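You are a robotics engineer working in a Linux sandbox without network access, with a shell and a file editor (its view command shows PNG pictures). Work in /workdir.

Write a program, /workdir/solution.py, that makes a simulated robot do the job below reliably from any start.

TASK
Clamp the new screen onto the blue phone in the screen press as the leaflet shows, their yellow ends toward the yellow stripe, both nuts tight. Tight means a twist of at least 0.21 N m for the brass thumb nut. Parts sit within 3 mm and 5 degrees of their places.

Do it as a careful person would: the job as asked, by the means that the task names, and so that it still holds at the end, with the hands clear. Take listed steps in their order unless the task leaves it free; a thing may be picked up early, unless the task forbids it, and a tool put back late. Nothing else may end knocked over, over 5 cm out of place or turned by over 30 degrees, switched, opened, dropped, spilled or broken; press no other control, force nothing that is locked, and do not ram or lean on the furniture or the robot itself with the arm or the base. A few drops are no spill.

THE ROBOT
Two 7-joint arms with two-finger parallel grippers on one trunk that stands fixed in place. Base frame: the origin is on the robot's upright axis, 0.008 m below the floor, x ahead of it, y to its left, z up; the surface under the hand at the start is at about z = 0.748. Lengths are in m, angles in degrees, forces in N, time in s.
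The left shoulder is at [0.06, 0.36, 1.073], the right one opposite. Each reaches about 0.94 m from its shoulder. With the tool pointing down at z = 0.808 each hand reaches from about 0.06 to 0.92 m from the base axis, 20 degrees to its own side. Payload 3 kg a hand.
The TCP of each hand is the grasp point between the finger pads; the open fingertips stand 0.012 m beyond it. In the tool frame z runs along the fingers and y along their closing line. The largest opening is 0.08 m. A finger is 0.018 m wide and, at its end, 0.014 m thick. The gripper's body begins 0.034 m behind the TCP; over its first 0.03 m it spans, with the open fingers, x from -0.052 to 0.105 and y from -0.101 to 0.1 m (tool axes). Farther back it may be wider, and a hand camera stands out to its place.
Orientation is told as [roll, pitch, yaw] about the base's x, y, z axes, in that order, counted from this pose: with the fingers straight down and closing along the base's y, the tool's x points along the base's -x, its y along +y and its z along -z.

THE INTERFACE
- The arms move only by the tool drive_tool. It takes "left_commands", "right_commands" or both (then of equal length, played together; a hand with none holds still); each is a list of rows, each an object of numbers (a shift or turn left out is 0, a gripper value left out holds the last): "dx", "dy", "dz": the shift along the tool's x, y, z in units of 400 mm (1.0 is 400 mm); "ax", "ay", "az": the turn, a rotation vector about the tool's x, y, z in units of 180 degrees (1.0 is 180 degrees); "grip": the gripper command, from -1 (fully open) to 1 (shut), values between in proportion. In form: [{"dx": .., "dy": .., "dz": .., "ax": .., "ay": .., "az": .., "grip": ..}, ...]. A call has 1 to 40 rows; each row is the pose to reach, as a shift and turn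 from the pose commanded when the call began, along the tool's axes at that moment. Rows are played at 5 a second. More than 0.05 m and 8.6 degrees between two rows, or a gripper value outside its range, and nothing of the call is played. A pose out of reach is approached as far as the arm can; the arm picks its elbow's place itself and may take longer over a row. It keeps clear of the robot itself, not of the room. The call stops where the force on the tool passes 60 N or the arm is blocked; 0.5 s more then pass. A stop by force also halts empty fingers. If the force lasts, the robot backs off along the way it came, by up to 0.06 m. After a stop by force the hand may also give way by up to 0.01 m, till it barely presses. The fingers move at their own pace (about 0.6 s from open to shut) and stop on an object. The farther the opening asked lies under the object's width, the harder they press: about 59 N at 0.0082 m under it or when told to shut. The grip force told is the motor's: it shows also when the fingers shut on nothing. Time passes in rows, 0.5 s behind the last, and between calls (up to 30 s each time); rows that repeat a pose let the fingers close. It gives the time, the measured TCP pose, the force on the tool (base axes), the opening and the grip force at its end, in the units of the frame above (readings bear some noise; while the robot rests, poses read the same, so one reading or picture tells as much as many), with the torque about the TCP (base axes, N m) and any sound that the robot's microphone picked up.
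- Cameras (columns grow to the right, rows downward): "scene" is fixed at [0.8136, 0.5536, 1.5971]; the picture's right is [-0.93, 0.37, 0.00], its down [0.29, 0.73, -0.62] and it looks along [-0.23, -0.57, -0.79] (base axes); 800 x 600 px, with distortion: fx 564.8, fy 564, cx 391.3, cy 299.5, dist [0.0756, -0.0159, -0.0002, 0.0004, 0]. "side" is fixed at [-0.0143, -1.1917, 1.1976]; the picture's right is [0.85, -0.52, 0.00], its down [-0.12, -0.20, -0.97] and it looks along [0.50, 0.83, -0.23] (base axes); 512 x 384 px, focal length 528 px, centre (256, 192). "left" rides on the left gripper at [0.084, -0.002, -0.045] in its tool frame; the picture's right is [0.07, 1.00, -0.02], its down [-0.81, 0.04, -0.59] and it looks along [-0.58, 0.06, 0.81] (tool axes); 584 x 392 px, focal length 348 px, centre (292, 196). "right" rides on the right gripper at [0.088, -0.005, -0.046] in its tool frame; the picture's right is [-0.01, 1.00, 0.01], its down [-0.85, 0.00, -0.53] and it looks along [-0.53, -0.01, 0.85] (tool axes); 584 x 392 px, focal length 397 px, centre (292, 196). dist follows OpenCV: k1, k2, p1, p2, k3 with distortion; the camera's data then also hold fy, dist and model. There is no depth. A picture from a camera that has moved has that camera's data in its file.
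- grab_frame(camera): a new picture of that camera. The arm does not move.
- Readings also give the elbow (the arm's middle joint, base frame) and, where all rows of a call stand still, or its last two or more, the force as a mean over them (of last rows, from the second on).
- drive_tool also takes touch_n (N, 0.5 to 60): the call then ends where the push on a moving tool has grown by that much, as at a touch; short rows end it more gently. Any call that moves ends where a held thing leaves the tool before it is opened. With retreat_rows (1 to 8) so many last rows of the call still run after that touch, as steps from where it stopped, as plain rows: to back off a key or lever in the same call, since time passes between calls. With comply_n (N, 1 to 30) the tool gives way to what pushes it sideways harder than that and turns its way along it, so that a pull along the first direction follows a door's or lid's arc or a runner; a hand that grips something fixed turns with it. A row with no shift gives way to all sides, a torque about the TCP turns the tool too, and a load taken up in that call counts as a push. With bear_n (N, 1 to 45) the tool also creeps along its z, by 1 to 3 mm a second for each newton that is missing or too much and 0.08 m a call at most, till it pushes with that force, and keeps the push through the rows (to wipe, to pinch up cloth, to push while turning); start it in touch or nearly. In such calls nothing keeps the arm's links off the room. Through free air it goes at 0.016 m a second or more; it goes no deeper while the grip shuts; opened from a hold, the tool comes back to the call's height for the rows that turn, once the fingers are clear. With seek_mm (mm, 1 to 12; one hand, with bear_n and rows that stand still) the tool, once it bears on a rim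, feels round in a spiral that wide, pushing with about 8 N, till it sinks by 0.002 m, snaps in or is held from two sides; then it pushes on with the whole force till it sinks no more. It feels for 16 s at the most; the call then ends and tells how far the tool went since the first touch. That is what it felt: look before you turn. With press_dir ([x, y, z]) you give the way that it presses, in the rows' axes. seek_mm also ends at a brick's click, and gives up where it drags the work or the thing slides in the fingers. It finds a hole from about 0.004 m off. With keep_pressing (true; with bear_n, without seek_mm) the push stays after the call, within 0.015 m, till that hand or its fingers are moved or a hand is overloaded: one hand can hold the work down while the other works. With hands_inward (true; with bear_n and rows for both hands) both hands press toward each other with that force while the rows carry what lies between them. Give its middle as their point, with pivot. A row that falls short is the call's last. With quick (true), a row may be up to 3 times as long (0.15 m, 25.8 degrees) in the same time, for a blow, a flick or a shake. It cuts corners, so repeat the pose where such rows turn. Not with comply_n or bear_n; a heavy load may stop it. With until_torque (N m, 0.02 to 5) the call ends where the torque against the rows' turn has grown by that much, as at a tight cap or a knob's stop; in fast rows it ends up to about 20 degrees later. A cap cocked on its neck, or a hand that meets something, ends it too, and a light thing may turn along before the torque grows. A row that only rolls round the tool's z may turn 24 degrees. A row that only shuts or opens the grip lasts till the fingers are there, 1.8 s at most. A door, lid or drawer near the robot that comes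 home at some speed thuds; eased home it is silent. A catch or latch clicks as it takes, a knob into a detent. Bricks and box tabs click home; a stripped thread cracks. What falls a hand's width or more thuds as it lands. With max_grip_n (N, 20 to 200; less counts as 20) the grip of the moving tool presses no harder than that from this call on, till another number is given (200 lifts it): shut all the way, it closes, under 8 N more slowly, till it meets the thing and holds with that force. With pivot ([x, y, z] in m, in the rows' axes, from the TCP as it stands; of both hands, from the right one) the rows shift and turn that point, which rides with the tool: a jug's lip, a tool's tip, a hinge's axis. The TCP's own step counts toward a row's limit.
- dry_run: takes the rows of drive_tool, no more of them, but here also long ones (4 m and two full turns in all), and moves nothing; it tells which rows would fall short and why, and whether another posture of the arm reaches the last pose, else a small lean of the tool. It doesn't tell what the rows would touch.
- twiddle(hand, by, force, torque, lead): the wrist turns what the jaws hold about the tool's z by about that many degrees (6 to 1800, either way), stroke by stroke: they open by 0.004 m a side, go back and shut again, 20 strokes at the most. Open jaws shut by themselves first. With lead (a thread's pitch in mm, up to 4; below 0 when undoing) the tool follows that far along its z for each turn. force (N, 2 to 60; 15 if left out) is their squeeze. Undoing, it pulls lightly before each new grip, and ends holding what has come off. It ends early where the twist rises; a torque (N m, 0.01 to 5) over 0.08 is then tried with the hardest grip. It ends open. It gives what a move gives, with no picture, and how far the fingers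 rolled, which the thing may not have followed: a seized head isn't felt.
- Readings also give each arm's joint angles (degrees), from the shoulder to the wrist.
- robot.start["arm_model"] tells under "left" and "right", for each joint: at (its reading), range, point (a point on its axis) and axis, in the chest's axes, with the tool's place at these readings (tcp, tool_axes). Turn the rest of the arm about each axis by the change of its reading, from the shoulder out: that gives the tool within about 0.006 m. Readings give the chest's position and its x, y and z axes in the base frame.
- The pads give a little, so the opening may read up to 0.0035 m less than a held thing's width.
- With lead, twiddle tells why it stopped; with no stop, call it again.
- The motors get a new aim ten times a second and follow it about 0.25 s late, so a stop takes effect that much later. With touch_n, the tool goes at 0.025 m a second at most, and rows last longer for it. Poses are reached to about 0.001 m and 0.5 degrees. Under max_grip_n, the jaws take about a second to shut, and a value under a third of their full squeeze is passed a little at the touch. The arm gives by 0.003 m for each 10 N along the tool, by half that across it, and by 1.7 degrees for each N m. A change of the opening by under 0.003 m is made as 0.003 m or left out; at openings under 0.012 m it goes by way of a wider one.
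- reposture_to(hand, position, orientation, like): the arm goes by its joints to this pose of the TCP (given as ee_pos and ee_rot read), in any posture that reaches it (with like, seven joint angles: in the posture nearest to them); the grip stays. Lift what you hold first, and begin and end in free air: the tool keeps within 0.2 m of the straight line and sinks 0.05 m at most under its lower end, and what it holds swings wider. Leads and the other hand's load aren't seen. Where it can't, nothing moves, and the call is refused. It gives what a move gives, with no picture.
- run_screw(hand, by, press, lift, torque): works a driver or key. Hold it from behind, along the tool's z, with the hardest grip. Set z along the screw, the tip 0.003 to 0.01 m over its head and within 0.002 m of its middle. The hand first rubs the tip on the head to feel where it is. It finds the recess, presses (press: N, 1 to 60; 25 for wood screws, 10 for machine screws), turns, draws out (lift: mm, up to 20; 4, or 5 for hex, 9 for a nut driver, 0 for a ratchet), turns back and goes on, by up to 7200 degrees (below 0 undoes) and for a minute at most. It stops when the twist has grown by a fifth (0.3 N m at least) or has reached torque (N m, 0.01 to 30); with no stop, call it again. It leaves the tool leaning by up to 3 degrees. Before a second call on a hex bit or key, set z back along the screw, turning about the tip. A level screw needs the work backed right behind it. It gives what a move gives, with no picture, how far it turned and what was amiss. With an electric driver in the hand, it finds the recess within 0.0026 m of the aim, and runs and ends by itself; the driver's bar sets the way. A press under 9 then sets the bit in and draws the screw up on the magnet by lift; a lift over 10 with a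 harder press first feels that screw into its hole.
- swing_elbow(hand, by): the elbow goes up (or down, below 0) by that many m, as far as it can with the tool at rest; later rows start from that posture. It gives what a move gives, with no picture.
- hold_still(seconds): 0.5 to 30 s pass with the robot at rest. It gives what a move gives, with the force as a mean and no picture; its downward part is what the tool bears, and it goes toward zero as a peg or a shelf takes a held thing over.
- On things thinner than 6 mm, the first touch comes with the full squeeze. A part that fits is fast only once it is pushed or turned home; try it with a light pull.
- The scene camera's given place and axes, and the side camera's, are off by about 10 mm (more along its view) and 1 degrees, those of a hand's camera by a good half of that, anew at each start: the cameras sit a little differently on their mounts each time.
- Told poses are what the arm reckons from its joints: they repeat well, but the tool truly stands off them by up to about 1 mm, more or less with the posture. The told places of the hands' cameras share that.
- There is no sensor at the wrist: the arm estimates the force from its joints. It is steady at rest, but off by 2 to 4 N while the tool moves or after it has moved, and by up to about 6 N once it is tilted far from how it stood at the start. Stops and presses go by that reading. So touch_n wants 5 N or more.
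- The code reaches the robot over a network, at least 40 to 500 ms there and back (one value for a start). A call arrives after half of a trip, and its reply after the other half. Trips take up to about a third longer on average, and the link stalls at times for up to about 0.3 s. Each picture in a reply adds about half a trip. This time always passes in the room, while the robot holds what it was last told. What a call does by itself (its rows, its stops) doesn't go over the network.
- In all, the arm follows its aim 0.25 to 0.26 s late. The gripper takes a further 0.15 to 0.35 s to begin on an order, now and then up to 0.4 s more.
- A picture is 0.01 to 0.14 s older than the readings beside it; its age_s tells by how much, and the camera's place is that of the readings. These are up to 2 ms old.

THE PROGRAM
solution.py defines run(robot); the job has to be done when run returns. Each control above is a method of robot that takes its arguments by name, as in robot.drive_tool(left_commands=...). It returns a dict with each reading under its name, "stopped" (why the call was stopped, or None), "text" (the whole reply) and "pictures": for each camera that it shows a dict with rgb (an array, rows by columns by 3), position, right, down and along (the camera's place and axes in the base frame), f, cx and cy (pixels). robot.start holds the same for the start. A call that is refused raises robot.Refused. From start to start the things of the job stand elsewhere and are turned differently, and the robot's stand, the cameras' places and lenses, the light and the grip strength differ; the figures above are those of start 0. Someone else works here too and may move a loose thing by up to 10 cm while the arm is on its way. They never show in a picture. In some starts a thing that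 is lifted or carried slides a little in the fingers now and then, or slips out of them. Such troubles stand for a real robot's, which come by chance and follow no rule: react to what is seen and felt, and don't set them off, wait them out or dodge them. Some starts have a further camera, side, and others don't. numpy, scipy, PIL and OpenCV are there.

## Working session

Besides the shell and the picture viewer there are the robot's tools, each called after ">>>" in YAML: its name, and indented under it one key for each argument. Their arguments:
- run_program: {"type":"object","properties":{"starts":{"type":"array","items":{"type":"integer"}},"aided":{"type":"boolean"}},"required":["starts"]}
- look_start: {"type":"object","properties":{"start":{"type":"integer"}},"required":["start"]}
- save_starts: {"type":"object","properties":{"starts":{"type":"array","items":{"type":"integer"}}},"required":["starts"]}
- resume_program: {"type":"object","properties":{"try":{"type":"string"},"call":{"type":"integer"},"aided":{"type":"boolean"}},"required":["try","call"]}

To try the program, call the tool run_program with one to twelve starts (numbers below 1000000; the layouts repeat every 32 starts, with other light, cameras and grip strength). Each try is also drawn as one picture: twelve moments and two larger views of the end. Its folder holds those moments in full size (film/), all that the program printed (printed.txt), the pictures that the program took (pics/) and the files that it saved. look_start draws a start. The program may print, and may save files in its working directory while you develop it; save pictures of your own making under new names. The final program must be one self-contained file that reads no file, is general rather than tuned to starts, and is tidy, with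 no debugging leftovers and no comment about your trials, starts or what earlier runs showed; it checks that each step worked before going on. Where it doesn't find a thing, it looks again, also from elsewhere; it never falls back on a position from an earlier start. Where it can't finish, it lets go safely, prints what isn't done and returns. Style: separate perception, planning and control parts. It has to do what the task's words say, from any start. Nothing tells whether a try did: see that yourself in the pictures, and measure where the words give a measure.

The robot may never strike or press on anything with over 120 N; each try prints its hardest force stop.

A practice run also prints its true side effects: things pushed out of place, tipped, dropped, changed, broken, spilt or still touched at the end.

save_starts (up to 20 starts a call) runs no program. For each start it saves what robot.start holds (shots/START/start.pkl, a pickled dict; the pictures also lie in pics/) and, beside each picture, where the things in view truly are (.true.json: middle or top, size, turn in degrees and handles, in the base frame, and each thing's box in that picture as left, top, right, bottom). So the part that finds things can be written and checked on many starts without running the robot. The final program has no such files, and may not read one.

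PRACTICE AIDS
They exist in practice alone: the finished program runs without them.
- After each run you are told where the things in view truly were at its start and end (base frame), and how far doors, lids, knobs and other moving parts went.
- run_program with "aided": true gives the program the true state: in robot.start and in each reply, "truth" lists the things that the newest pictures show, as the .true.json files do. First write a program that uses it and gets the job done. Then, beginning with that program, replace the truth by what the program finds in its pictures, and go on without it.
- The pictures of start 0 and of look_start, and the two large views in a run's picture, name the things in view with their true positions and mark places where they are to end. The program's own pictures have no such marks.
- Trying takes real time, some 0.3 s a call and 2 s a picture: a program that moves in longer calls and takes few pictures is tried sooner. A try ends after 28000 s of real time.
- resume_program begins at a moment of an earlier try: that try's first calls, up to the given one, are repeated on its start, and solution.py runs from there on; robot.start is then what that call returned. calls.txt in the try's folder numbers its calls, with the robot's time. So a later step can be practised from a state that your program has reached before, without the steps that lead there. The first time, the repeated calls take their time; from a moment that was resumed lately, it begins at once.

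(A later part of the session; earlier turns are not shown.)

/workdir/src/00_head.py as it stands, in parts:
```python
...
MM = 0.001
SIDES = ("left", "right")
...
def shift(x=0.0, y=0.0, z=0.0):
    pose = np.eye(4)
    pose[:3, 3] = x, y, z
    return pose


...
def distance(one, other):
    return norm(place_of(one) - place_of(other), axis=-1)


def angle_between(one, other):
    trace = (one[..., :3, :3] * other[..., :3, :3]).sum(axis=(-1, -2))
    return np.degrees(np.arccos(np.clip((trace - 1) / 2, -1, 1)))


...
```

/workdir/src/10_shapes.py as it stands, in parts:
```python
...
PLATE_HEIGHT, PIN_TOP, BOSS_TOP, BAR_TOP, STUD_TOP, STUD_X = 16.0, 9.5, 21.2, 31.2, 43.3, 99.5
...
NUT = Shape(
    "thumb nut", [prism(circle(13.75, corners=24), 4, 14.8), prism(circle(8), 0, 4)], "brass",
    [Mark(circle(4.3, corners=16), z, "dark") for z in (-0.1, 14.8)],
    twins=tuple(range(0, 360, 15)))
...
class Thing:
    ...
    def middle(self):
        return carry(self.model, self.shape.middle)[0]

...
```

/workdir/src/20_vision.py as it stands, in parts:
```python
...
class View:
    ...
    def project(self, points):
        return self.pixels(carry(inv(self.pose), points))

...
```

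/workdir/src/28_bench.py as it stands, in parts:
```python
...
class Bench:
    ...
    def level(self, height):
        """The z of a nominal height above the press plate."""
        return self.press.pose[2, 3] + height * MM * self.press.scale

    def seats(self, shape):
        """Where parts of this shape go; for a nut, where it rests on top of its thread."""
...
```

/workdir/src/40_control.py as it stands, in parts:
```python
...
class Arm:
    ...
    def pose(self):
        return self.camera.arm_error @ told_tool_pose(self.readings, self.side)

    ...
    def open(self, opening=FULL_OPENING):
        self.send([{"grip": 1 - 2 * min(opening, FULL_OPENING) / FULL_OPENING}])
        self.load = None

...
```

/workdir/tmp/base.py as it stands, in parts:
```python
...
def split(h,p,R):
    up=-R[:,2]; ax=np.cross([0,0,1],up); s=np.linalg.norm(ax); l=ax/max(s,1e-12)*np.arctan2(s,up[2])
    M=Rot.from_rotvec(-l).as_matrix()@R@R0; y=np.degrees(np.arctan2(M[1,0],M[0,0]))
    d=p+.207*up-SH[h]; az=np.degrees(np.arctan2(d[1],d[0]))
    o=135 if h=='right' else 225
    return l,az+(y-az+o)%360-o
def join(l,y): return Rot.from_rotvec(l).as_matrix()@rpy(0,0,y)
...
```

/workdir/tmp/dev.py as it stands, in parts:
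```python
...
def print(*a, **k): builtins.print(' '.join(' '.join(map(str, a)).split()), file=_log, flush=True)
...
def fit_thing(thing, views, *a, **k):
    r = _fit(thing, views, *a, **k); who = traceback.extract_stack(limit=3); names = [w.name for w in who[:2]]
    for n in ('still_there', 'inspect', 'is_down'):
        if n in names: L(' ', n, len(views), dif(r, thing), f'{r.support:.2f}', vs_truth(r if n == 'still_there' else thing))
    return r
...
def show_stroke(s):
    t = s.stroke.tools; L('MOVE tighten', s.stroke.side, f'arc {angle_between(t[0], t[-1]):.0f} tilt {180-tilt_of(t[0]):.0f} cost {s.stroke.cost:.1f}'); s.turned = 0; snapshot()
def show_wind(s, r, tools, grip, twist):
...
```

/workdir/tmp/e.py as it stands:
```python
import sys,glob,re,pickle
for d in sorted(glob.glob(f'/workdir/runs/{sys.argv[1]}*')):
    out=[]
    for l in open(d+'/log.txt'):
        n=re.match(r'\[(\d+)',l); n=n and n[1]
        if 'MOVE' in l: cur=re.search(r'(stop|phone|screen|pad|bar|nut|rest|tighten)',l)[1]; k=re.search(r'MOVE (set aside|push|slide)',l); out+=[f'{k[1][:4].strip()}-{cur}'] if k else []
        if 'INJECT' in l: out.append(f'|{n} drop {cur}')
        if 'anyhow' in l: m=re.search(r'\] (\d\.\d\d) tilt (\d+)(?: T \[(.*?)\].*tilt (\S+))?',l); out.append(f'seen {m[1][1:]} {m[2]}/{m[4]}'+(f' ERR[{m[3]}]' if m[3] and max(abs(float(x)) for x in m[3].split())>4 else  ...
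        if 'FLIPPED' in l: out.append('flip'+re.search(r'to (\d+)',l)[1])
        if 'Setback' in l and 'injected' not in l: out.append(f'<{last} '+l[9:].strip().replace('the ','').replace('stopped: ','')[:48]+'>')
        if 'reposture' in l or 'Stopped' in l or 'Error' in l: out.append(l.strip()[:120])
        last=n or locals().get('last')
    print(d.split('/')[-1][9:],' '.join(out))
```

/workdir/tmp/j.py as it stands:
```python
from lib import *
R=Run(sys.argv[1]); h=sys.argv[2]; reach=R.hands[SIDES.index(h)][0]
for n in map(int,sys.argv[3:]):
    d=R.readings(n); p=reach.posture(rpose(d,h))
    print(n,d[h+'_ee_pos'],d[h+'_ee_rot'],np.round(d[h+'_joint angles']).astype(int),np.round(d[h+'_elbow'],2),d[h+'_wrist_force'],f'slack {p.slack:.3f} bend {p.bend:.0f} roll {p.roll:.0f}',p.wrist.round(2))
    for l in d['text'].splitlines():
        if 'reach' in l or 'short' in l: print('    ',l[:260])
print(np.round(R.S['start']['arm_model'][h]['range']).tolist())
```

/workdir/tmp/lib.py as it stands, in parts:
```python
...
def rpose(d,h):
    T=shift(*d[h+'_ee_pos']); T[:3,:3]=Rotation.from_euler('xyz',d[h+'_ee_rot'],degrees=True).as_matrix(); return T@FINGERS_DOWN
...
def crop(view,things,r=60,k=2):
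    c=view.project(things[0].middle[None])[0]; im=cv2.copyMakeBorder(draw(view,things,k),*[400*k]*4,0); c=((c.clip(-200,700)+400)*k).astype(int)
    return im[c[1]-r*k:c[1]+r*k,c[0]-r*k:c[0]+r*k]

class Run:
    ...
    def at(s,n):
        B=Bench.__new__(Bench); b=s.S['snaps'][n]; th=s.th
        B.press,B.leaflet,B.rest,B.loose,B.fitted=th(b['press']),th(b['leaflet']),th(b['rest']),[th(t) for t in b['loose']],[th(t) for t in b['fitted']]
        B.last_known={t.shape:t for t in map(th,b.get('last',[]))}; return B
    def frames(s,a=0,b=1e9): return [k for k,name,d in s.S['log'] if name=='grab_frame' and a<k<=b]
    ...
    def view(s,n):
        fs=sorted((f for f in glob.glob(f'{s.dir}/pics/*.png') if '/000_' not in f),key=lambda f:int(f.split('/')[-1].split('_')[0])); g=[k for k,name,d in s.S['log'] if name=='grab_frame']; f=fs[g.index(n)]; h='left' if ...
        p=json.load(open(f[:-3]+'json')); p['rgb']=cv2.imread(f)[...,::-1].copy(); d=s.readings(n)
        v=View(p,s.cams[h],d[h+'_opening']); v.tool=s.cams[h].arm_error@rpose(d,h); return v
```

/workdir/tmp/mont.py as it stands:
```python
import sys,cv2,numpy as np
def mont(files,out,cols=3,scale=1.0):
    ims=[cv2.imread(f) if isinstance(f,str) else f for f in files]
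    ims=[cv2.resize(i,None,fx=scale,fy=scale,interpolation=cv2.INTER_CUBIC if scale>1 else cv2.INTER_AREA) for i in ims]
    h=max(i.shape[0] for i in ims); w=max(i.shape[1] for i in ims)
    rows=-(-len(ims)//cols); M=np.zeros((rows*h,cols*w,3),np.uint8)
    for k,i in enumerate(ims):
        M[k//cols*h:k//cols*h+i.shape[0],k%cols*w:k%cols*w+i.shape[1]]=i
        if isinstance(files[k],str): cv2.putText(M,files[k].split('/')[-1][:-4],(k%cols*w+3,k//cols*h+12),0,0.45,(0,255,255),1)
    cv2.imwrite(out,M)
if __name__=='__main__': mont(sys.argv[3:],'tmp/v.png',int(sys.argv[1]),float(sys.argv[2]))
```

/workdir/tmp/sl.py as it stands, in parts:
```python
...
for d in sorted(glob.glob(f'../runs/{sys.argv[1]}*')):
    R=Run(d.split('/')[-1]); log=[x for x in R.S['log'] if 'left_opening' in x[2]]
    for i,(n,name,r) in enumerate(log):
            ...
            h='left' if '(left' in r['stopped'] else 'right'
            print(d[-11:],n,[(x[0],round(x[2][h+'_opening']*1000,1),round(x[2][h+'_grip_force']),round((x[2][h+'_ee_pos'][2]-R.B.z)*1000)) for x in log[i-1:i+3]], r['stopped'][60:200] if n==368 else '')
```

>>> run_program:
  starts: [64,82,89,90,91,92,93,94,95,83]
  aided: true

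```text
start 64: the program ran to its end; ended at 1066 s after 432 calls; force stops 0; side effects: none; picture: runs/020_start64/film.png
truly, at the start (base frame, m): corner stop middle [0.901, 0.264, 0.756], turned 121.0 degrees; corner stop middle [0.517, 0.153, 0.756], turned -127.0 degrees; corner stop middle [0.473, 0.185, 0.756], turned -94.0 degrees; corner stop middle [0.56, 0.235, 0.756], turned -176.0 degrees; screenless blue phone middle [0.731, -0.312, 0.769], turned 93.0 degrees; new white screen middle [0.833, -0.32, 0.767], turned 96.0 degrees; red press pad middle [0.462, -0.269, 0.753], turned 134.0 degrees; black pressure bar middle [0.546, -0.056, 0.753], turned -25.0 degrees; brass thumb nut middle [0.74, 0.307, 0.755], turned 94.0 degrees; brass thumb nut middle [0.765, 0.186, 0.755], turned 20.0 degrees; cleaning alcohol bottle middle [0.748, 0.478, 0.819], turned -53.0 degrees; ribbed parts rest middle [0.786, -0.32, 0.757], turned -88.0 degrees
truly, at the end (base frame, m): corner stop middle [0.842, -0.043, 0.771], turned -77.0 degrees; corner stop middle [0.765, 0.055, 0.771], turned 102.0 degrees; corner stop middle [0.791, -0.055, 0.771], turned -167.0 degrees; corner stop middle [0.817, 0.067, 0.771], turned 13.0 degrees; screenless blue phone middle [0.804, 0.006, 0.767], turned -77.0 degrees; new white screen middle [0.803, 0.006, 0.772], turned -77.0 degrees; red press pad middle [0.804, 0.005, 0.778], turned 103.0 degrees; black pressure bar middle [0.803, 0.006, 0.788], turned 102.0 degrees; brass thumb nut middle [0.783, 0.095, 0.799], turned -147.0 degrees; brass thumb nut middle [0.824, -0.084, 0.799], turned 27.0 degrees; cleaning alcohol bottle middle [0.748, 0.478, 0.819], turned -53.0 degrees

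start 82: the program ran to its end; ended at 957 s after 461 calls; force stops 0; side effects: none; picture: runs/020_start82/film.png
truly, at the start (base frame, m): corner stop middle [0.677, -0.034, 0.755], turned -19.0 degrees; corner stop middle [0.85, 0.145, 0.755], turned 52.0 degrees; corner stop middle [0.904, 0.278, 0.755], turned -149.0 degrees; corner stop middle [0.753, 0.362, 0.755], turned -70.0 degrees; screenless blue phone middle [0.67, -0.287, 0.771], turned 75.0 degrees; new white screen middle [0.767, -0.266, 0.768], turned 87.0 degrees; red press pad middle [0.394, -0.182, 0.752], turned -47.0 degrees; black pressure bar middle [0.566, 0.143, 0.752], turned 179.0 degrees; brass thumb nut middle [0.523, 0.007, 0.755], turned -61.0 degrees; brass thumb nut middle [0.617, 0.27, 0.755], turned -166.0 degrees; ribbed parts rest middle [0.722, -0.266, 0.757], turned -92.0 degrees; cleaning alcohol bottle middle [0.84, -0.515, 0.818], turned 101.0 degrees; steel thumb screw middle [0.689, -0.599, 0.767], turned -97.0 degrees
truly, at the end (base frame, m): corner stop middle [0.745, -0.078, 0.771], turned 173.0 degrees; corner stop middle [0.759, 0.041, 0.771], turned 83.0 degrees; corner stop middle [0.799, -0.085, 0.771], turned -98.0 degrees; corner stop middle [0.814, 0.035, 0.771], turned -7.0 degrees; screenless blue phone middle [0.78, -0.021, 0.767], turned -97.0 degrees; new white screen middle [0.78, -0.021, 0.772], turned -97.0 degrees; red press pad middle [0.78, -0.021, 0.779], turned -97.0 degrees; black pressure bar middle [0.779, -0.021, 0.789], turned -97.0 degrees; brass thumb nut middle [0.767, -0.118, 0.801], turned 93.0 degrees; brass thumb nut middle [0.791, 0.075, 0.801], turned 165.0 degrees; new green battery pack middle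 [0.522, -0.637, 0.753], turned -70.0 degrees; steel thumb screw middle [0.689, -0.599, 0.767], turned -97.0 degrees

start 89: the program ran to its end; ended at 1035 s after 489 calls; force stops 0; side effects: none; picture: runs/020_start89/film.png
truly, at the start (base frame, m): corner stop middle [0.807, 0.162, 0.751], turned -52.0 degrees; corner stop middle [0.623, 0.239, 0.751], turned -166.0 degrees; corner stop middle [0.723, 0.173, 0.751], turned 69.0 degrees; corner stop middle [0.88, 0.329, 0.751], turned 111.0 degrees; screenless blue phone middle [0.667, -0.326, 0.766], turned 88.0 degrees; new white screen middle [0.743, -0.317, 0.763], turned 89.0 degrees; red press pad middle [0.428, -0.088, 0.748], turned -6.0 degrees; black pressure bar middle [0.569, 0.155, 0.749], turned -64.0 degrees; brass thumb nut middle [0.729, 0.32, 0.751], turned 59.0 degrees; brass thumb nut middle [0.707, 0.078, 0.751], turned -27.0 degrees; cleaning alcohol bottle middle [0.674, 0.468, 0.815], turned 51.0 degrees; ribbed parts rest middle [0.699, -0.322, 0.753], turned -83.0 degrees
truly, at the end (base frame, m): corner stop middle [0.739, -0.067, 0.766], turned 172.0 degrees; corner stop middle [0.792, -0.074, 0.766], turned -97.0 degrees; corner stop middle [0.755, 0.048, 0.766], turned 82.0 degrees; corner stop middle [0.809, 0.041, 0.766], turned -8.0 degrees; screenless blue phone middle [0.774, -0.013, 0.763], turned -99.0 degrees; new white screen middle [0.774, -0.012, 0.768], turned -98.0 degrees; red press pad middle [0.773, -0.013, 0.774], turned -98.0 degrees; black pressure bar middle [0.774, -0.013, 0.784], turned 82.0 degrees; brass thumb nut middle [0.787, 0.079, 0.795], turned 36.0 degrees; brass thumb nut middle [0.76, -0.105, 0.795], turned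 -45.0 degrees; cleaning alcohol bottle middle [0.674, 0.468, 0.815], turned 51.0 degrees; new green battery pack middle [0.538, -0.652, 0.75], turned -53.0 degrees; steel thumb screw middle [0.671, -0.589, 0.763], turned -98.0 degrees; ribbed parts rest middle [0.699, -0.322, 0.753], turned -83.0 degrees

start 90: the program ran to its end; ended at 1512 s after 706 calls; force stops 0; side effects: none; picture: runs/020_start90/film.png
truly, at the start (base frame, m): corner stop middle [0.571, 0.056, 0.739], turned 73.0 degrees; corner stop middle [0.704, 0.33, 0.739], turned 53.0 degrees; corner stop middle [0.478, 0.236, 0.739], turned 167.0 degrees; corner stop middle [0.472, 0.338, 0.739], turned 34.0 degrees; screenless blue phone middle [0.545, -0.232, 0.753], turned 120.0 degrees; new white screen middle [0.641, -0.202, 0.751], turned 116.0 degrees; red press pad middle [0.469, -0.354, 0.736], turned 62.0 degrees; black pressure bar middle [0.563, 0.232, 0.736], turned -101.0 degrees; brass thumb nut middle [0.517, 0.06, 0.738], turned -101.0 degrees; brass thumb nut middle [0.678, 0.445, 0.738], turned 96.0 degrees; ribbed parts rest middle [0.601, -0.21, 0.74], turned -73.0 degrees; leaflet middle [0.902, 0.026, 0.86], turned -94.0 degrees; cotton bud pot middle [0.894, 0.339, 0.778], turned 168.0 degrees; steel thumb screw middle [0.653, -0.5, 0.749], turned -94.0 degrees; new green battery pack middle [0.544, -0.496, 0.736], turned -51.0 degrees; steel thumb screw middle [0.65, -0.548, 0.749], turned -94.0 degrees
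truly, at the end (base frame, m): corner stop middle [0.734, 0.021, 0.755], turned -93.0 degrees; corner stop middle [0.743, 0.143, 0.755], turned -4.0 degrees; corner stop middle [0.686, 0.146, 0.755], turned 87.0 degrees; corner stop middle [0.678, 0.024, 0.755], turned 177.0 degrees; screenless blue phone middle [0.71, 0.084, 0.751], turned -94.0 degrees; new white screen middle [0.711, 0.084, 0.756], turned -94.0 degrees; red press pad middle [0.71, 0.083, 0.763], turned -94.0 degrees; black pressure bar middle [0.711, 0.083, 0.773], turned 86.0 degrees; brass thumb nut middle [0.717, 0.183, 0.785], turned -62.0 degrees; brass thumb nut middle [0.704, -0.015, 0.785], turned 70.0 degrees; new green battery pack middle [0.544, -0.496, 0.736], turned -51.0 degrees; steel thumb screw middle [0.653, -0.5, 0.749], turned -94.0 degrees; steel thumb screw middle [0.65, -0.548, 0.749], turned -94.0 degrees; yellow battery cover middle [0.486, -0.684, 0.736], turned -91.0 degrees; ribbed parts rest middle [0.601, -0.21, 0.74], turned -73.0 degrees

start 91: the program ran to its end; ended at 1037 s after 457 calls; force stops 0; side effects: none; picture: runs/020_start91/film.png
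truly, at the start (base frame, m): corner stop middle [0.784, 0.179, 0.747], turned -39.0 degrees; corner stop middle [0.624, 0.02, 0.747], turned -105.0 degrees; corner stop middle [0.776, 0.268, 0.747], turned -45.0 degrees; corner stop middle [0.935, 0.236, 0.747], turned 146.0 degrees; screenless blue phone middle [0.488, -0.193, 0.761], turned 68.0 degrees; new white screen middle [0.575, -0.236, 0.758], turned 59.0 degrees; red press pad middle [0.373, -0.067, 0.744], turned -85.0 degrees; black pressure bar middle [0.609, 0.298, 0.744], turned 65.0 degrees; brass thumb nut middle [0.611, -0.024, 0.747], turned 7.0 degrees; brass thumb nut middle [0.775, 0.097, 0.747], turned -11.0 degrees; ribbed parts rest middle [0.531, -0.215, 0.748], turned -117.0 degrees; cotton bud pot middle [0.475, -0.483, 0.786], turned -122.0 degrees; cleaning alcohol bottle middle [0.427, 0.385, 0.81], turned 57.0 degrees
truly, at the end (base frame, m): corner stop middle [0.76, -0.004, 0.763], turned -5.0 degrees; corner stop middle [0.749, -0.126, 0.763], turned -95.0 degrees; corner stop middle [0.703, 0.002, 0.763], turned 85.0 degrees; corner stop middle [0.692, -0.121, 0.763], turned 175.0 degrees; screenless blue phone middle [0.725, -0.063, 0.759], turned -95.0 degrees; new white screen middle [0.726, -0.063, 0.765], turned -95.0 degrees; red press pad middle [0.726, -0.061, 0.771], turned -96.0 degrees; black pressure bar middle [0.726, -0.062, 0.782], turned 85.0 degrees; brass thumb nut middle [0.717, -0.161, 0.794], turned 81.0 degrees; brass thumb nut middle [0.735, 0.037, 0.794], turned -89.0 degrees; cleaning alcohol bottle middle [0.427, 0.385, 0.81], turned 57.0 degrees; cotton bud pot middle [0.475, -0.483, 0.786], turned -122.0 degrees; ribbed parts rest middle [0.531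, -0.215, 0.748], turned -117.0 degrees; new green battery pack middle [0.551, -0.641, 0.745], turned -45.0 degrees; steel thumb screw middle [0.651, -0.641, 0.759], turned -95.0 degrees

start 92: the program ran to its end; ended at 765 s after 389 calls; force stops 0; side effects: none; picture: runs/020_start92/film.png
truly, at the start (base frame, m): corner stop middle [0.684, 0.185, 0.744], turned 136.0 degrees; corner stop middle [0.715, 0.14, 0.744], turned -68.0 degrees; corner stop middle [0.752, 0.28, 0.744], turned -23.0 degrees; corner stop middle [0.891, 0.178, 0.744], turned 88.0 degrees; screenless blue phone middle [0.598, -0.275, 0.759], turned 56.0 degrees; new white screen middle [0.705, -0.322, 0.757], turned 74.0 degrees; red press pad middle [0.515, -0.152, 0.741], turned -83.0 degrees; black pressure bar middle [0.616, 0.073, 0.741], turned -8.0 degrees; brass thumb nut middle [0.788, 0.146, 0.744], turned -98.0 degrees; brass thumb nut middle [0.649, 0.007, 0.744], turned -46.0 degrees; ribbed parts rest middle [0.659, -0.303, 0.746], turned -113.0 degrees
truly, at the end (base frame, m): corner stop middle [0.799, -0.049, 0.76], turned -10.0 degrees; corner stop middle [0.721, -0.159, 0.76], turned 169.0 degrees; corner stop middle [0.744, -0.038, 0.76], turned 80.0 degrees; corner stop middle [0.777, -0.17, 0.76], turned -100.0 degrees; screenless blue phone middle [0.761, -0.104, 0.756], turned -100.0 degrees; new white screen middle [0.76, -0.104, 0.762], turned -100.0 degrees; red press pad middle [0.76, -0.103, 0.768], turned -100.0 degrees; black pressure bar middle [0.76, -0.105, 0.778], turned -100.0 degrees; brass thumb nut middle [0.778, -0.006, 0.791], turned 143.0 degrees; brass thumb nut middle [0.743, -0.201, 0.791], turned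 26.0 degrees; cotton bud pot middle [0.666, -0.587, 0.784], turned -68.0 degrees; ribbed parts rest middle [0.659, -0.303, 0.746], turned -113.0 degrees

start 93: the program ran to its end; ended at 953 s after 457 calls; force stops 0; side effects: none; picture: runs/020_start93/film.png
truly, at the start (base frame, m): corner stop middle [0.658, 0.427, 0.744], turned -146.0 degrees; corner stop middle [0.704, 0.383, 0.744], turned -92.0 degrees; corner stop middle [0.67, 0.095, 0.744], turned -103.0 degrees; corner stop middle [0.658, 0.538, 0.744], turned 43.0 degrees; screenless blue phone middle [0.718, -0.122, 0.757], turned 90.0 degrees; new white screen middle [0.803, -0.107, 0.755], turned 84.0 degrees; red press pad middle [0.488, -0.183, 0.741], turned 140.0 degrees; black pressure bar middle [0.543, 0.087, 0.741], turned 109.0 degrees; brass thumb nut middle [0.599, 0.201, 0.743], turned -96.0 degrees; brass thumb nut middle [0.615, 0.503, 0.743], turned 136.0 degrees; cleaning alcohol bottle middle [0.629, -0.336, 0.807], turned 61.0 degrees; ribbed parts rest middle [0.763, -0.104, 0.745], turned -94.0 degrees
truly, at the end (base frame, m): corner stop middle [0.73, 0.226, 0.759], turned 100.0 degrees; corner stop middle [0.751, 0.11, 0.759], turned -169.0 degrees; corner stop middle [0.804, 0.12, 0.759], turned -80.0 degrees; corner stop middle [0.783, 0.236, 0.759], turned 11.0 degrees; screenless blue phone middle [0.767, 0.173, 0.755], turned -80.0 degrees; new white screen middle [0.767, 0.173, 0.76], turned -80.0 degrees; red press pad middle [0.767, 0.172, 0.767], turned 100.0 degrees; black pressure bar middle [0.767, 0.173, 0.777], turned -80.0 degrees; brass thumb nut middle [0.784, 0.079, 0.789], turned 10.0 degrees; brass thumb nut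 middle [0.75, 0.267, 0.789], turned 147.0 degrees; cleaning alcohol bottle middle [0.629, -0.336, 0.807], turned 61.0 degrees

start 94: the program ran to its end; ended at 916 s after 435 calls; force stops 0; side effects: none; picture: runs/020_start94/film.png
truly, at the start (base frame, m): corner stop middle [0.77, 0.311, 0.753], turned -141.0 degrees; corner stop middle [0.516, 0.274, 0.753], turned 96.0 degrees; corner stop middle [0.682, 0.249, 0.753], turned -42.0 degrees; corner stop middle [0.628, 0.168, 0.753], turned 132.0 degrees; screenless blue phone middle [0.735, -0.299, 0.767], turned 76.0 degrees; new white screen middle [0.836, -0.336, 0.764], turned -101.0 degrees; red press pad middle [0.512, -0.217, 0.75], turned 72.0 degrees; black pressure bar middle [0.484, 0.055, 0.75], turned 70.0 degrees; brass thumb nut middle [0.673, -0.025, 0.753], turned -94.0 degrees; brass thumb nut middle [0.617, 0.263, 0.753], turned 64.0 degrees; cotton bud pot middle [0.604, 0.427, 0.792], turned 177.0 degrees; cleaning alcohol bottle middle [0.494, -0.434, 0.815], turned 118.0 degrees; ribbed parts rest middle [0.79, -0.324, 0.754], turned -108.0 degrees
truly, at the end (base frame, m): corner stop middle [0.747, 0.022, 0.77], turned 100.0 degrees; corner stop middle [0.806, 0.032, 0.77], turned 10.0 degrees; corner stop middle [0.769, -0.107, 0.77], turned -170.0 degrees; corner stop middle [0.828, -0.097, 0.77], turned -80.0 degrees; screenless blue phone middle [0.788, -0.037, 0.766], turned -81.0 degrees; new white screen middle [0.787, -0.037, 0.772], turned -80.0 degrees; red press pad middle [0.787, -0.037, 0.779], turned -80.0 degrees; black pressure bar middle [0.787, -0.037, 0.79], turned -81.0 degrees; brass thumb nut middle [0.805, -0.142, 0.803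], turned -102.0 degrees; brass thumb nut middle [0.77, 0.067, 0.803], turned 24.0 degrees; cleaning alcohol bottle middle [0.494, -0.434, 0.815], turned 118.0 degrees; cotton bud pot middle [0.604, 0.427, 0.792], turned 177.0 degrees

start 95: the program ran to its end; ended at 801 s after 408 calls; force stops 0; side effects: none; picture: runs/020_start95/film.png
truly, at the start (base frame, m): corner stop middle [0.654, 0.106, 0.742], turned -67.0 degrees; corner stop middle [0.56, 0.136, 0.742], turned -100.0 degrees; corner stop middle [0.501, 0.224, 0.742], turned -108.0 degrees; corner stop middle [0.738, 0.158, 0.742], turned 38.0 degrees; screenless blue phone middle [0.645, -0.361, 0.755], turned -43.0 degrees; new white screen middle [0.726, -0.306, 0.753], turned -54.0 degrees; red press pad middle [0.421, -0.144, 0.738], turned 39.0 degrees; black pressure bar middle [0.553, -0.046, 0.738], turned -51.0 degrees; brass thumb nut middle [0.677, 0.291, 0.741], turned 108.0 degrees; brass thumb nut middle [0.693, 0.208, 0.741], turned -119.0 degrees; cleaning alcohol bottle middle [0.473, -0.339, 0.804], turned 36.0 degrees; ribbed parts rest middle [0.689, -0.332, 0.742], turned -56.0 degrees; cotton bud pot middle [0.811, 0.375, 0.781], turned -149.0 degrees
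truly, at the end (base frame, m): corner stop middle [0.825, -0.115, 0.758], turned -79.0 degrees; corner stop middle [0.768, -0.127, 0.758], turned -169.0 degrees; corner stop middle [0.801, 0.008, 0.758], turned 10.0 degrees; corner stop middle [0.744, -0.003, 0.758], turned 101.0 degrees; screenless blue phone middle [0.784, -0.059, 0.754], turned -79.0 degrees; new white screen middle [0.784, -0.058, 0.759], turned -79.0 degrees; red press pad middle [0.785, -0.06, 0.766], turned -79.0 degrees; black pressure bar middle [0.785, -0.059, 0.777], turned -79.0 degrees; brass thumb nut middle [0.766, 0.041, 0.79], turned 3.0 degrees; brass thumb nut middle [0.804, -0.159, 0.79], turned 146.0 degrees; cleaning alcohol bottle middle [0.473, -0.339, 0.804], turned 36.0 degrees; ribbed parts rest middle [0.689, -0.332, 0.742], turned -56.0 degrees

start 83: the program ran to its end; ended at 1231 s after 636 calls; force stops 0; side effects: none; picture: runs/020_start83/film.png
truly, at the start (base frame, m): corner stop middle [0.691, 0.237, 0.75], turned -147.0 degrees; corner stop middle [0.865, 0.377, 0.75], turned 157.0 degrees; corner stop middle [0.635, 0.19, 0.75], turned 13.0 degrees; corner stop middle [0.795, 0.262, 0.75], turned -164.0 degrees; screenless blue phone middle [0.815, -0.259, 0.763], turned 96.0 degrees; new white screen middle [0.911, -0.247, 0.76], turned 94.0 degrees; red press pad middle [0.634, -0.285, 0.747], turned 23.0 degrees; black pressure bar middle [0.565, -0.069, 0.747], turned 130.0 degrees; brass thumb nut middle [0.79, 0.391, 0.75], turned 145.0 degrees; brass thumb nut middle [0.606, 0.3, 0.75], turned -86.0 degrees; cleaning alcohol bottle middle [0.441, 0.367, 0.812], turned -170.0 degrees; cotton bud pot middle [0.647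, 0.072, 0.789], turned -54.0 degrees
truly, at the end (base frame, m): corner stop middle [0.859, -0.007, 0.767], turned -75.0 degrees; corner stop middle [0.8, -0.022, 0.767], turned -166.0 degrees; corner stop middle [0.768, 0.105, 0.767], turned 105.0 degrees; corner stop middle [0.826, 0.12, 0.767], turned 17.0 degrees; screenless blue phone middle [0.813, 0.048, 0.763], turned -76.0 degrees; new white screen middle [0.813, 0.048, 0.769], turned -76.0 degrees; red press pad middle [0.815, 0.05, 0.776], turned -75.0 degrees; black pressure bar middle [0.813, 0.05, 0.787], turned -76.0 degrees; brass thumb nut middle [0.787, 0.151, 0.8], turned 72.0 degrees; brass thumb nut middle [0.839, -0.053, 0.8], turned -10.0 degrees; cleaning alcohol bottle middle [0.441, 0.367, 0.812], turned -170.0 degrees
```

```bash
cd /workdir; ls runs/020_start83; python3 tmp/e.py 020; for d in runs/020*; do echo $(basename $d | cut -c10-) $(grep 'wind\|MOVE tighten\|!' $d/log.txt | sed -E 's/^\[[0-9]+ t[0-9]+\] //; s/wind //; s/True/T/; s/False/F/; s/total //; s/MOVE tighten/|/; s/ cost.*//' | awk '{if ($1=="45") printf "(%s) ", $4; else if ($1=="200") printf "%s%s ", $2,$3; else printf "%s ", $0}'); done | cut -c1-330
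```

```text
calls.txt
film
film.png
log.txt
pics
printed.txt
solution.py
state.pkl
64 set-stop <200 pressure bar is no longer where it was> seen .96 2/0 flip0 flip0
82 set-stop <172 right arm stopped in row 11 (right hand): held t> seen .98 13/13 set-screen flip0 flip0
83 set-stop seen .91 3/0 slid-rest flip0 flip0 <282 left arm stopped in row 4 (left hand): held thin> seen .73 11/180 flip180 set-nut flip180 seen .76 89/90 set-nut seen .92 8/0 flip0 flip0 <354 right arm it fell short> seen .14 27/0 ERR[-81.9 167.1 46.6] seen .07 24/0 ERR[-55. 199.3 14.6] seen .94 94/90 <404 no hand can bring thumb nut to its seat> seen .82 90/90 <410 no hand can bring thumb nut to its seat> seen .81 90/90 set-nut seen .91 6/0 flip0 flip0 slid-rest
89 <61 left arm stopped in row 11 (left hand): held thi> seen .95 1/0 <87 left arm stopped in row 3 (left hand): held thin> seen .85 2/0 flip0 seen .79 1/0 flip0 flip0 <371 nut did not get tight>
90 seen .79 4/0 flip0 flip0 <337 nut did not get tight> <426 nut did not get tight>
91 seen .92 2/0 seen .81 1/0 flip0 flip0 <426 nut has not come down onto bar> seen .82 21/0 flip0
92 set-stop flip0 flip0
93 seen .87 3/0 <97 corner stop is no longer where it was> seen .99 1/0 set-screen set-pad flip0 flip0
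94 flip0 flip0
95 seen .84 1/0 flip0 flip0
64 | left arc 168 tilt 0 (3.92) F46 (5.05) T6 T0 T2 | right arc 136 tilt 10 (0.81) F46 (4.61) F46 (5.04) T12 T1 T3
82 | left arc 168 tilt 0 (4.81) F46 (6.35) T24 T0 T0 | right arc 168 tilt 10 (6.31) T3 T8 T7
83 | left arc 168 tilt 0 (5.59) T5 T2 T3 | right arc 120 tilt 30 (5.62) T14 T15 T18
89 | left arc 152 tilt 5 (5.30) T28 F46 F46 | left arc 152 tilt 5 (0.00) F46 (0.14) T4 T5 T5 | right arc 168 tilt 0 (5.28) F46 (5.41) T1 F46 T3
90 | left arc 168 tilt 0 (5.93) F46 (6.06) F46 (6.19) T3 F46 F46 | left arc 168 tilt 0 (0.01) F46 (0.14) F46 (0.28) F46 (0.43) F46 (0.58) F46 (0.72) F46 (0.88) T43 F46 F46 | left arc 168 tilt 0 (0.29) F46 (0.45) F46 (0.61) F46 (0.78) F46 (0.95) F46 (1.12) F46 (1.29) F46 (1.46) F46 (1.63) F46 (1.81) F46 (1.98) F46 (2.15) F46 (2.6
91 | left arc 168 tilt 0 (6.52) T2 T1 T0 | right arc 168 tilt 0 (0.93) F46 (6.53) T8 T18 T0 | right arc 168 tilt 0 (0.00) T2 T0 T0
92 | right arc 168 tilt 0 (5.02) T6 T7 T10 | right arc 168 tilt 5 (5.04) T13 T15 T14
93 | left arc 168 tilt 0 (6.89) T21 T1 T23 | left arc 168 tilt 0 (6.93) T23 T1 T0
94 | right arc 168 tilt 0 (5.24) F46 (5.39) F46 (5.54) F46 (5.69) T10 T7 F46 | left arc 168 tilt 0 (5.28) F46 (5.42) F46 (5.57) T5 F46 T40
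95 | left arc 168 tilt 0 (5.38) F46 (5.68) F46 (5.81) T2 T1 T1 | right arc 168 tilt 0 (5.39) T3 T2 T1
```

```bash
cd /workdir/tmp; tail -4 ../runs/020_start90/log.txt | cut -c1-150; cat > tq.py <<'E'
from lib import *
for r in sys.argv[1:]:
    R=Run(r); log=[x for x in R.S['log'] if 'left_opening' in x[2]]; t0=int([l for l in open(R.dir+'/log.txt') if 'tighten' in l][0][1:].split()[0]); out=[]
    for (m,_,a),(n,_,b) in zip(log,log[1:]):
        for h in SIDES:
            if n>t0 and a[h+'_grip_force']>20 and b[h+'_grip_force']>20 and b['t']-a['t']>.5 and angle_between(rpose(a,h),rpose(b,h))>.2:
                ang=angle_between(rpose(a,h),rpose(b,h))
                out.append(f"{b[h+'_grip_force']:.0f}N {ang:.0f}°{'*' if b['stopped'] else ''} {a[h+'_moment'][2]:.2f}>{b[h+'_moment'][2]:.2f}".replace('0.','.'))
    print(r,' | '.join(out[10:30]))
E
python3 tq.py 020_start90 020_start94 020_start89 020_start95;  grep -A3 '^\[42[0-6] .*is_down' ../runs/020_start91/log.txt | cut -c1-150 | head -4; grep '^\[35[0-9] ' ../runs/020_start83/log.txt | cut -c1-170; python3 j.py 020_start83 right 352 353 354 | head -6
```

```text
[704 t1507] is_down 2 [ 0.1 -0.5 1.6 0. 0. 0. ] 0.38 T [ 0.1 1.3 -8.4] yaw 32 tilt 0
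[704 t1507] is_down 2 [0.4 0.3 0.1 0. 0. 0. ] 0.84 T [ 0.1 1.3 -0.6] yaw 32 tilt 0
Done: the screen is clamped onto the phone and both nuts are tight.
[706 t1512] END real 1104
020_start90 37N 168° .10>.05 | 37N 168° .18>.14 | 37N 119°* .07>.10 | 36N 33° .22>.42 | 37N 13° .42>.08 | 37N 0°* .13>.25 | 37N 33° .18>.65 | 37N 14° .65>.26 | 37N 2°* .08>.18 | 37N 3°* .08>.28 | 37N 33° .21>.46 | 37N 13° .46>.30 | 37N 33° .19>.57 | 37N 13° .57>.45 | 37N 2°* .07>.16 | 37N 33° .05>.51 | 37N 13° .51>.38 | 37N 3°* .07>.25 | 37N 33° .02>.43 | 37N 13° .43>.34
020_start94 31N 168° .04>.09 | 31N 39°* .01>.21 | 31N 33° .20>.47 | 31N 13° .47>.29 | 31N 5°* -.01>.24 | 31N 33° .05>.11 | 31N 13° .11>.19 | 31N 7°* -.12>.10 | 31N 34° .02>.07 | 31N 12° .07>.38 | 31N 9°* -.06>.06 | 31N 10°* -.09>.08 | 31N 7°* .05>.20 | 31N 33° .03>.04 | 31N 13° .04>.42 | 31N 168° -.01>.00 | 31N 168° .10>.03 | 31N 168° .09>.11 | 30N 168° .11>.00 | 31N 168° .08>.08
020_start89 42N 152° .12>.02 | 42N 152° .15>.04 | 42N 84°* .13>-.01 | 42N 29°* .14>.22 | 42N 33° .24>.38 | 42N 13° .38>.35 | 42N 33° .13>.53 | 42N 13° .53>.09 | 42N 2°* .19>.28 | 42N 33° .26>.51 | 42N 13° .51>.22 | 42N 2°* .14>.20 | 42N 4°* .02>.12 | 42N 5°* .13>.05 | 42N 5°* .20>.28 | 43N 168° -.20>-.11 | 42N 168° -.06>-.19 | 43N 168° -.05>-.11 | 42N 168° .03>-.02 | 43N 168° -.04>-.04
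020_start95 33N 168° -.02>-.02 | 33N 87°* -.02>-.16 | 33N 34° -.06>.32 | 33N 13° .32>.23 | 33N 63°* .06>-.17 | 32N 33° .10>.29 | 33N 14° .29>.21 | 33N 1°* .06>-.02 | 33N 2°* -.08>-.05 | 34N 1°* -.08>-.23 | 33N 1°* .01>-.08 | 34N 168° .12>.08 | 33N 168° .07>.18 | 33N 168° -.01>-.02 | 33N 168° .10>.13 | 33N 168° .09>.06 | 33N 168° .11>.04 | 34N 168° .08>.07 | 33N 168° .10>.13 | 33N 168° .06>.12
[426 t984] is_down 2 [ 0.2 -0.9 2.2 0. 0. 0. ] 0.59 T [-0. 0.7 -6.6] yaw -5 tilt 0
[426 t984] is_down 2 [-0.1 -0.1 1.4 0. 0. 0. ] 0.58 T [-0. 0.7 1.3] yaw -5 tilt 0
Setback: the nut has not come down onto the bar
[426 t984] SEARCH thumb nut
[350 t590] holds -0.9 34.8
[351 t590] in_hand [ 0.5 0.3 0.4 -0. 1.1 -0. ] 0.88 T [ 0.1 -0.8 0.7] yaw -16 tilt 0
[353 t596] holds -0.9 33.7
[354 t596] in_hand [ -2.1 0. 2.6 -0. -11.5 -0. ] 0.73 T [-1.3 -0.8 -1.4] yaw -16 tilt 0
[357 t600] stop: in row 6 (right hand): the force on the tool changed by as much as was asked; the
[357 t600] feel 61.6 [ 1.2 -1.3 0.7]
[359 t602] SEARCH thumb nut
352 [0.6985, -0.1989, 0.7732] [0.0, -15.2, 120.2] [-22  55  38  95 -24  46 -98] [ 0.35 -0.42  1.2 ] [0.8, -0.1, -2.0] slack 0.122 bend 46 roll -124 [ 0.64 -0.24  0.99]
353 [0.837, -0.0525, 0.8376] [0.0, -14.8, 14.2] [ 16  66  10  53 -14  47  14] [ 0.36 -0.26  1.13] [-1.2, 0.6, -1.1] slack 0.019 bend 47 roll 9 [ 0.71 -0.1   1.02]
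354 [0.837, -0.0525, 0.8376] [0.0, -14.8, 14.2] [ 16  66  10  53 -14  47  14] [ 0.36 -0.26  1.13] [-1.2, 0.6, -1.1] slack 0.019 bend 47 roll 9 [ 0.71 -0.1   1.02]
[[-164.0, 164.0], [-99.0, 99.0], [-164.0, 164.0], [6.0, 174.0], [-164.0, 164.0], [-33.0, 179.0], [-209.0, 119.0]]
```

```bash
cd /workdir/tmp; grep -h is_down ../runs/020*/log.txt ../runs/016*/log.txt | sed -E 's/.*is_down 2 \[ ?\S+ \S+ (\S+) .*\] (\S+) T.*/\1 \2/; s/.*is_down 2 \[ ?\S+ \S+ (\S+) .*\] (\S+)$/\1 \2/' | paste - - | awk '{printf "%s/%s(%s) ", $2,$4,$3}'; cat > u5.py <<'E'
from lib import *
ims=[]
R=Run('020_start91'); B=R.B
for n in R.frames(0,426)[-2:]:
    v=R.view(n); t=min([t for t in B.fitted if t.shape is NUT],key=lambda t:norm(v.project(t.middle[None])[0]-v.centre)); t=t.at(shift(z=B.level(BAR_TOP)-t.pose[2,3])@t.pose); ims.append(crop(v,[t],80,2))
R=Run('020_start83')
for n in (351,354): ims.append(R.view(n).rgb[72:,130:450,::-1])
mont(ims,'v.png',4)
E
python3 u5.py; python3 j.py 020_start83 right 355 | head -3
```

```text
0.49/0.73(0.2) 0.44/0.70(0.8) 0.63/0.69(0.6) 0.63/0.82(1.4) 0.57/0.60(0.1) 0.24/0.70(0.3) 0.59/0.71(-0.2) 0.58/0.69(-0.1) 0.30/0.74(0.1) 0.46/0.78(0.9) 0.39/0.80(0.9) 0.53/0.78(1.2) 0.38/0.84(0.1) 0.32/0.78(0.) 0.59/0.58(1.4) 0.57/0.59(1.5) 0.53/0.71(1.1) 0.35/0.77(0.1) 0.56/0.64(0.2) 0.58/0.67(0.8) 0.46/0.61(0.6) 0.38/0.77(0.5) 0.34/0.87(1.) 0.39/0.63(0.6) 0.54/0.85(0.4) 0.51/0.72(0.5) 0.35/0.81(-0.) 0.24/0.60(0.2) 0.27/0.70(0.4) 0.36/0.84(0.4) 0.58/0.69(0.1) 0.29/0.82(0.6) 0.33/0.83(0.1) 0.53/0.75(-0.2) 0.49/0.73(1.3) 0.35/0.73(-0.1) 355 [0.837, -0.053, 0.8391] [0.0, -8.5, 14.5] [ 19  79  10  27 -12  66  10] [ 0.36 -0.24  1.06] [1.0, 0.6, -1.3] slack 0.000 bend 65 roll 8 [ 0.73 -0.09  1.03]
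     right hand out of reach, approached as far as the arm can: row 2 (row 2: the arm is stretched; short by 0.001 m and 5.0 degrees)
[[-164.0, 164.0], [-99.0, 99.0], [-164.0, 164.0], [6.0, 174.0], [-164.0, 164.0], [-33.0, 179.0], [-209.0, 119.0]]
```

View /workdir/tmp/v.png

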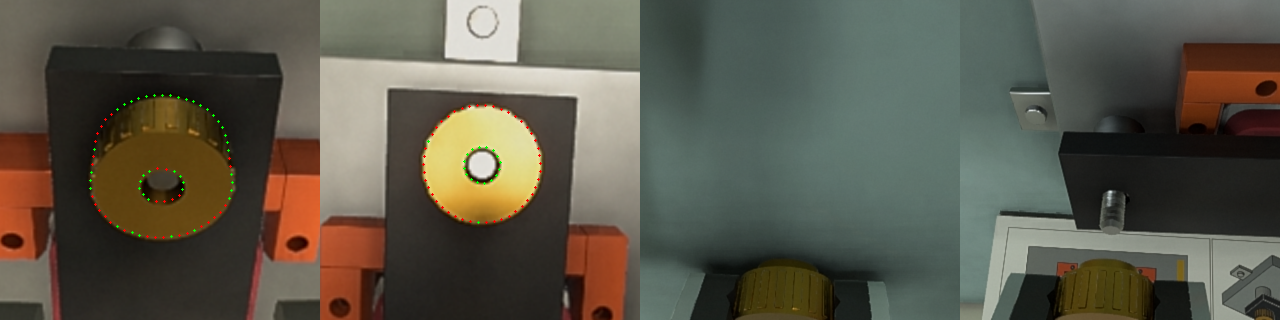

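```bash
cd /workdir/tmp; cat > u6.py <<'E'
from lib import *
import re
for kind in ('is_down','inspect'):
  out=[]
  for d in sorted(glob.glob('../runs/020*')+glob.glob('../runs/016*')):
    R=Run(d.split('/')[-1]); B=R.B; ns=[]; nut=False
    for l in open(d+'/log.txt'):
        if 'MOVE' in l: nut='seat' in l and 'nut' in l or 'tighten' in l
        if nut and f' {kind} 2' in l: ns.append(int(l[1:].split()[0]))
    for n in sorted(set(ns)):
        v=R.view(R.frames(0,n)[-2]); seat=min(B.seats(NUT),key=lambda s:distance(s,v.tool)); t=Thing(NUT,seat,B.press.scale); dn=t.at(shift(z=B.level(BAR_TOP)-t.pose[2,3])@t.pose)
        f=[fit_thing(x,[v],(.5,.5,10,0,0,0,0),(14,7,4,2)) for x in (t,dn)]; b=max(f,key=by_support)
        out.append(((b.pose[2,3]-dn.pose[2,3])/MM,b.support))
  print(kind,np.sort(np.array(out)[:,0]).round(1),np.sort(np.array(out)[:,1]).round(2)[:6])
E
python3 u6.py
```

```text
is_down [-0.5 -0.4 -0.3 -0.2 -0.2 -0.1 -0.   0.   0.2  0.2  0.2  0.2  0.2  0.3  0.3  0.4  0.4  0.6  0.7  0.7  0.7  0.8  0.8  0.9  1.   1.1  1.3  1.3  1.3  1.3  1.4  1.5  1.6  1.8  1.8  1.9] [0.68 0.72 0.74 0.75 0.76 0.76]
inspect [5.5 6.  6.7 6.9 7.  7.1 7.1 7.1 7.2 7.3 7.3 7.5 7.5 7.6 7.7 7.8 7.9 8.  8.  8.1 8.1 8.1 8.4 8.4 8.5 8.6 8.6 8.7 8.8 8.9 9.4 9.8] [0.63 0.7  0.74 0.75 0.76 0.78]
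```

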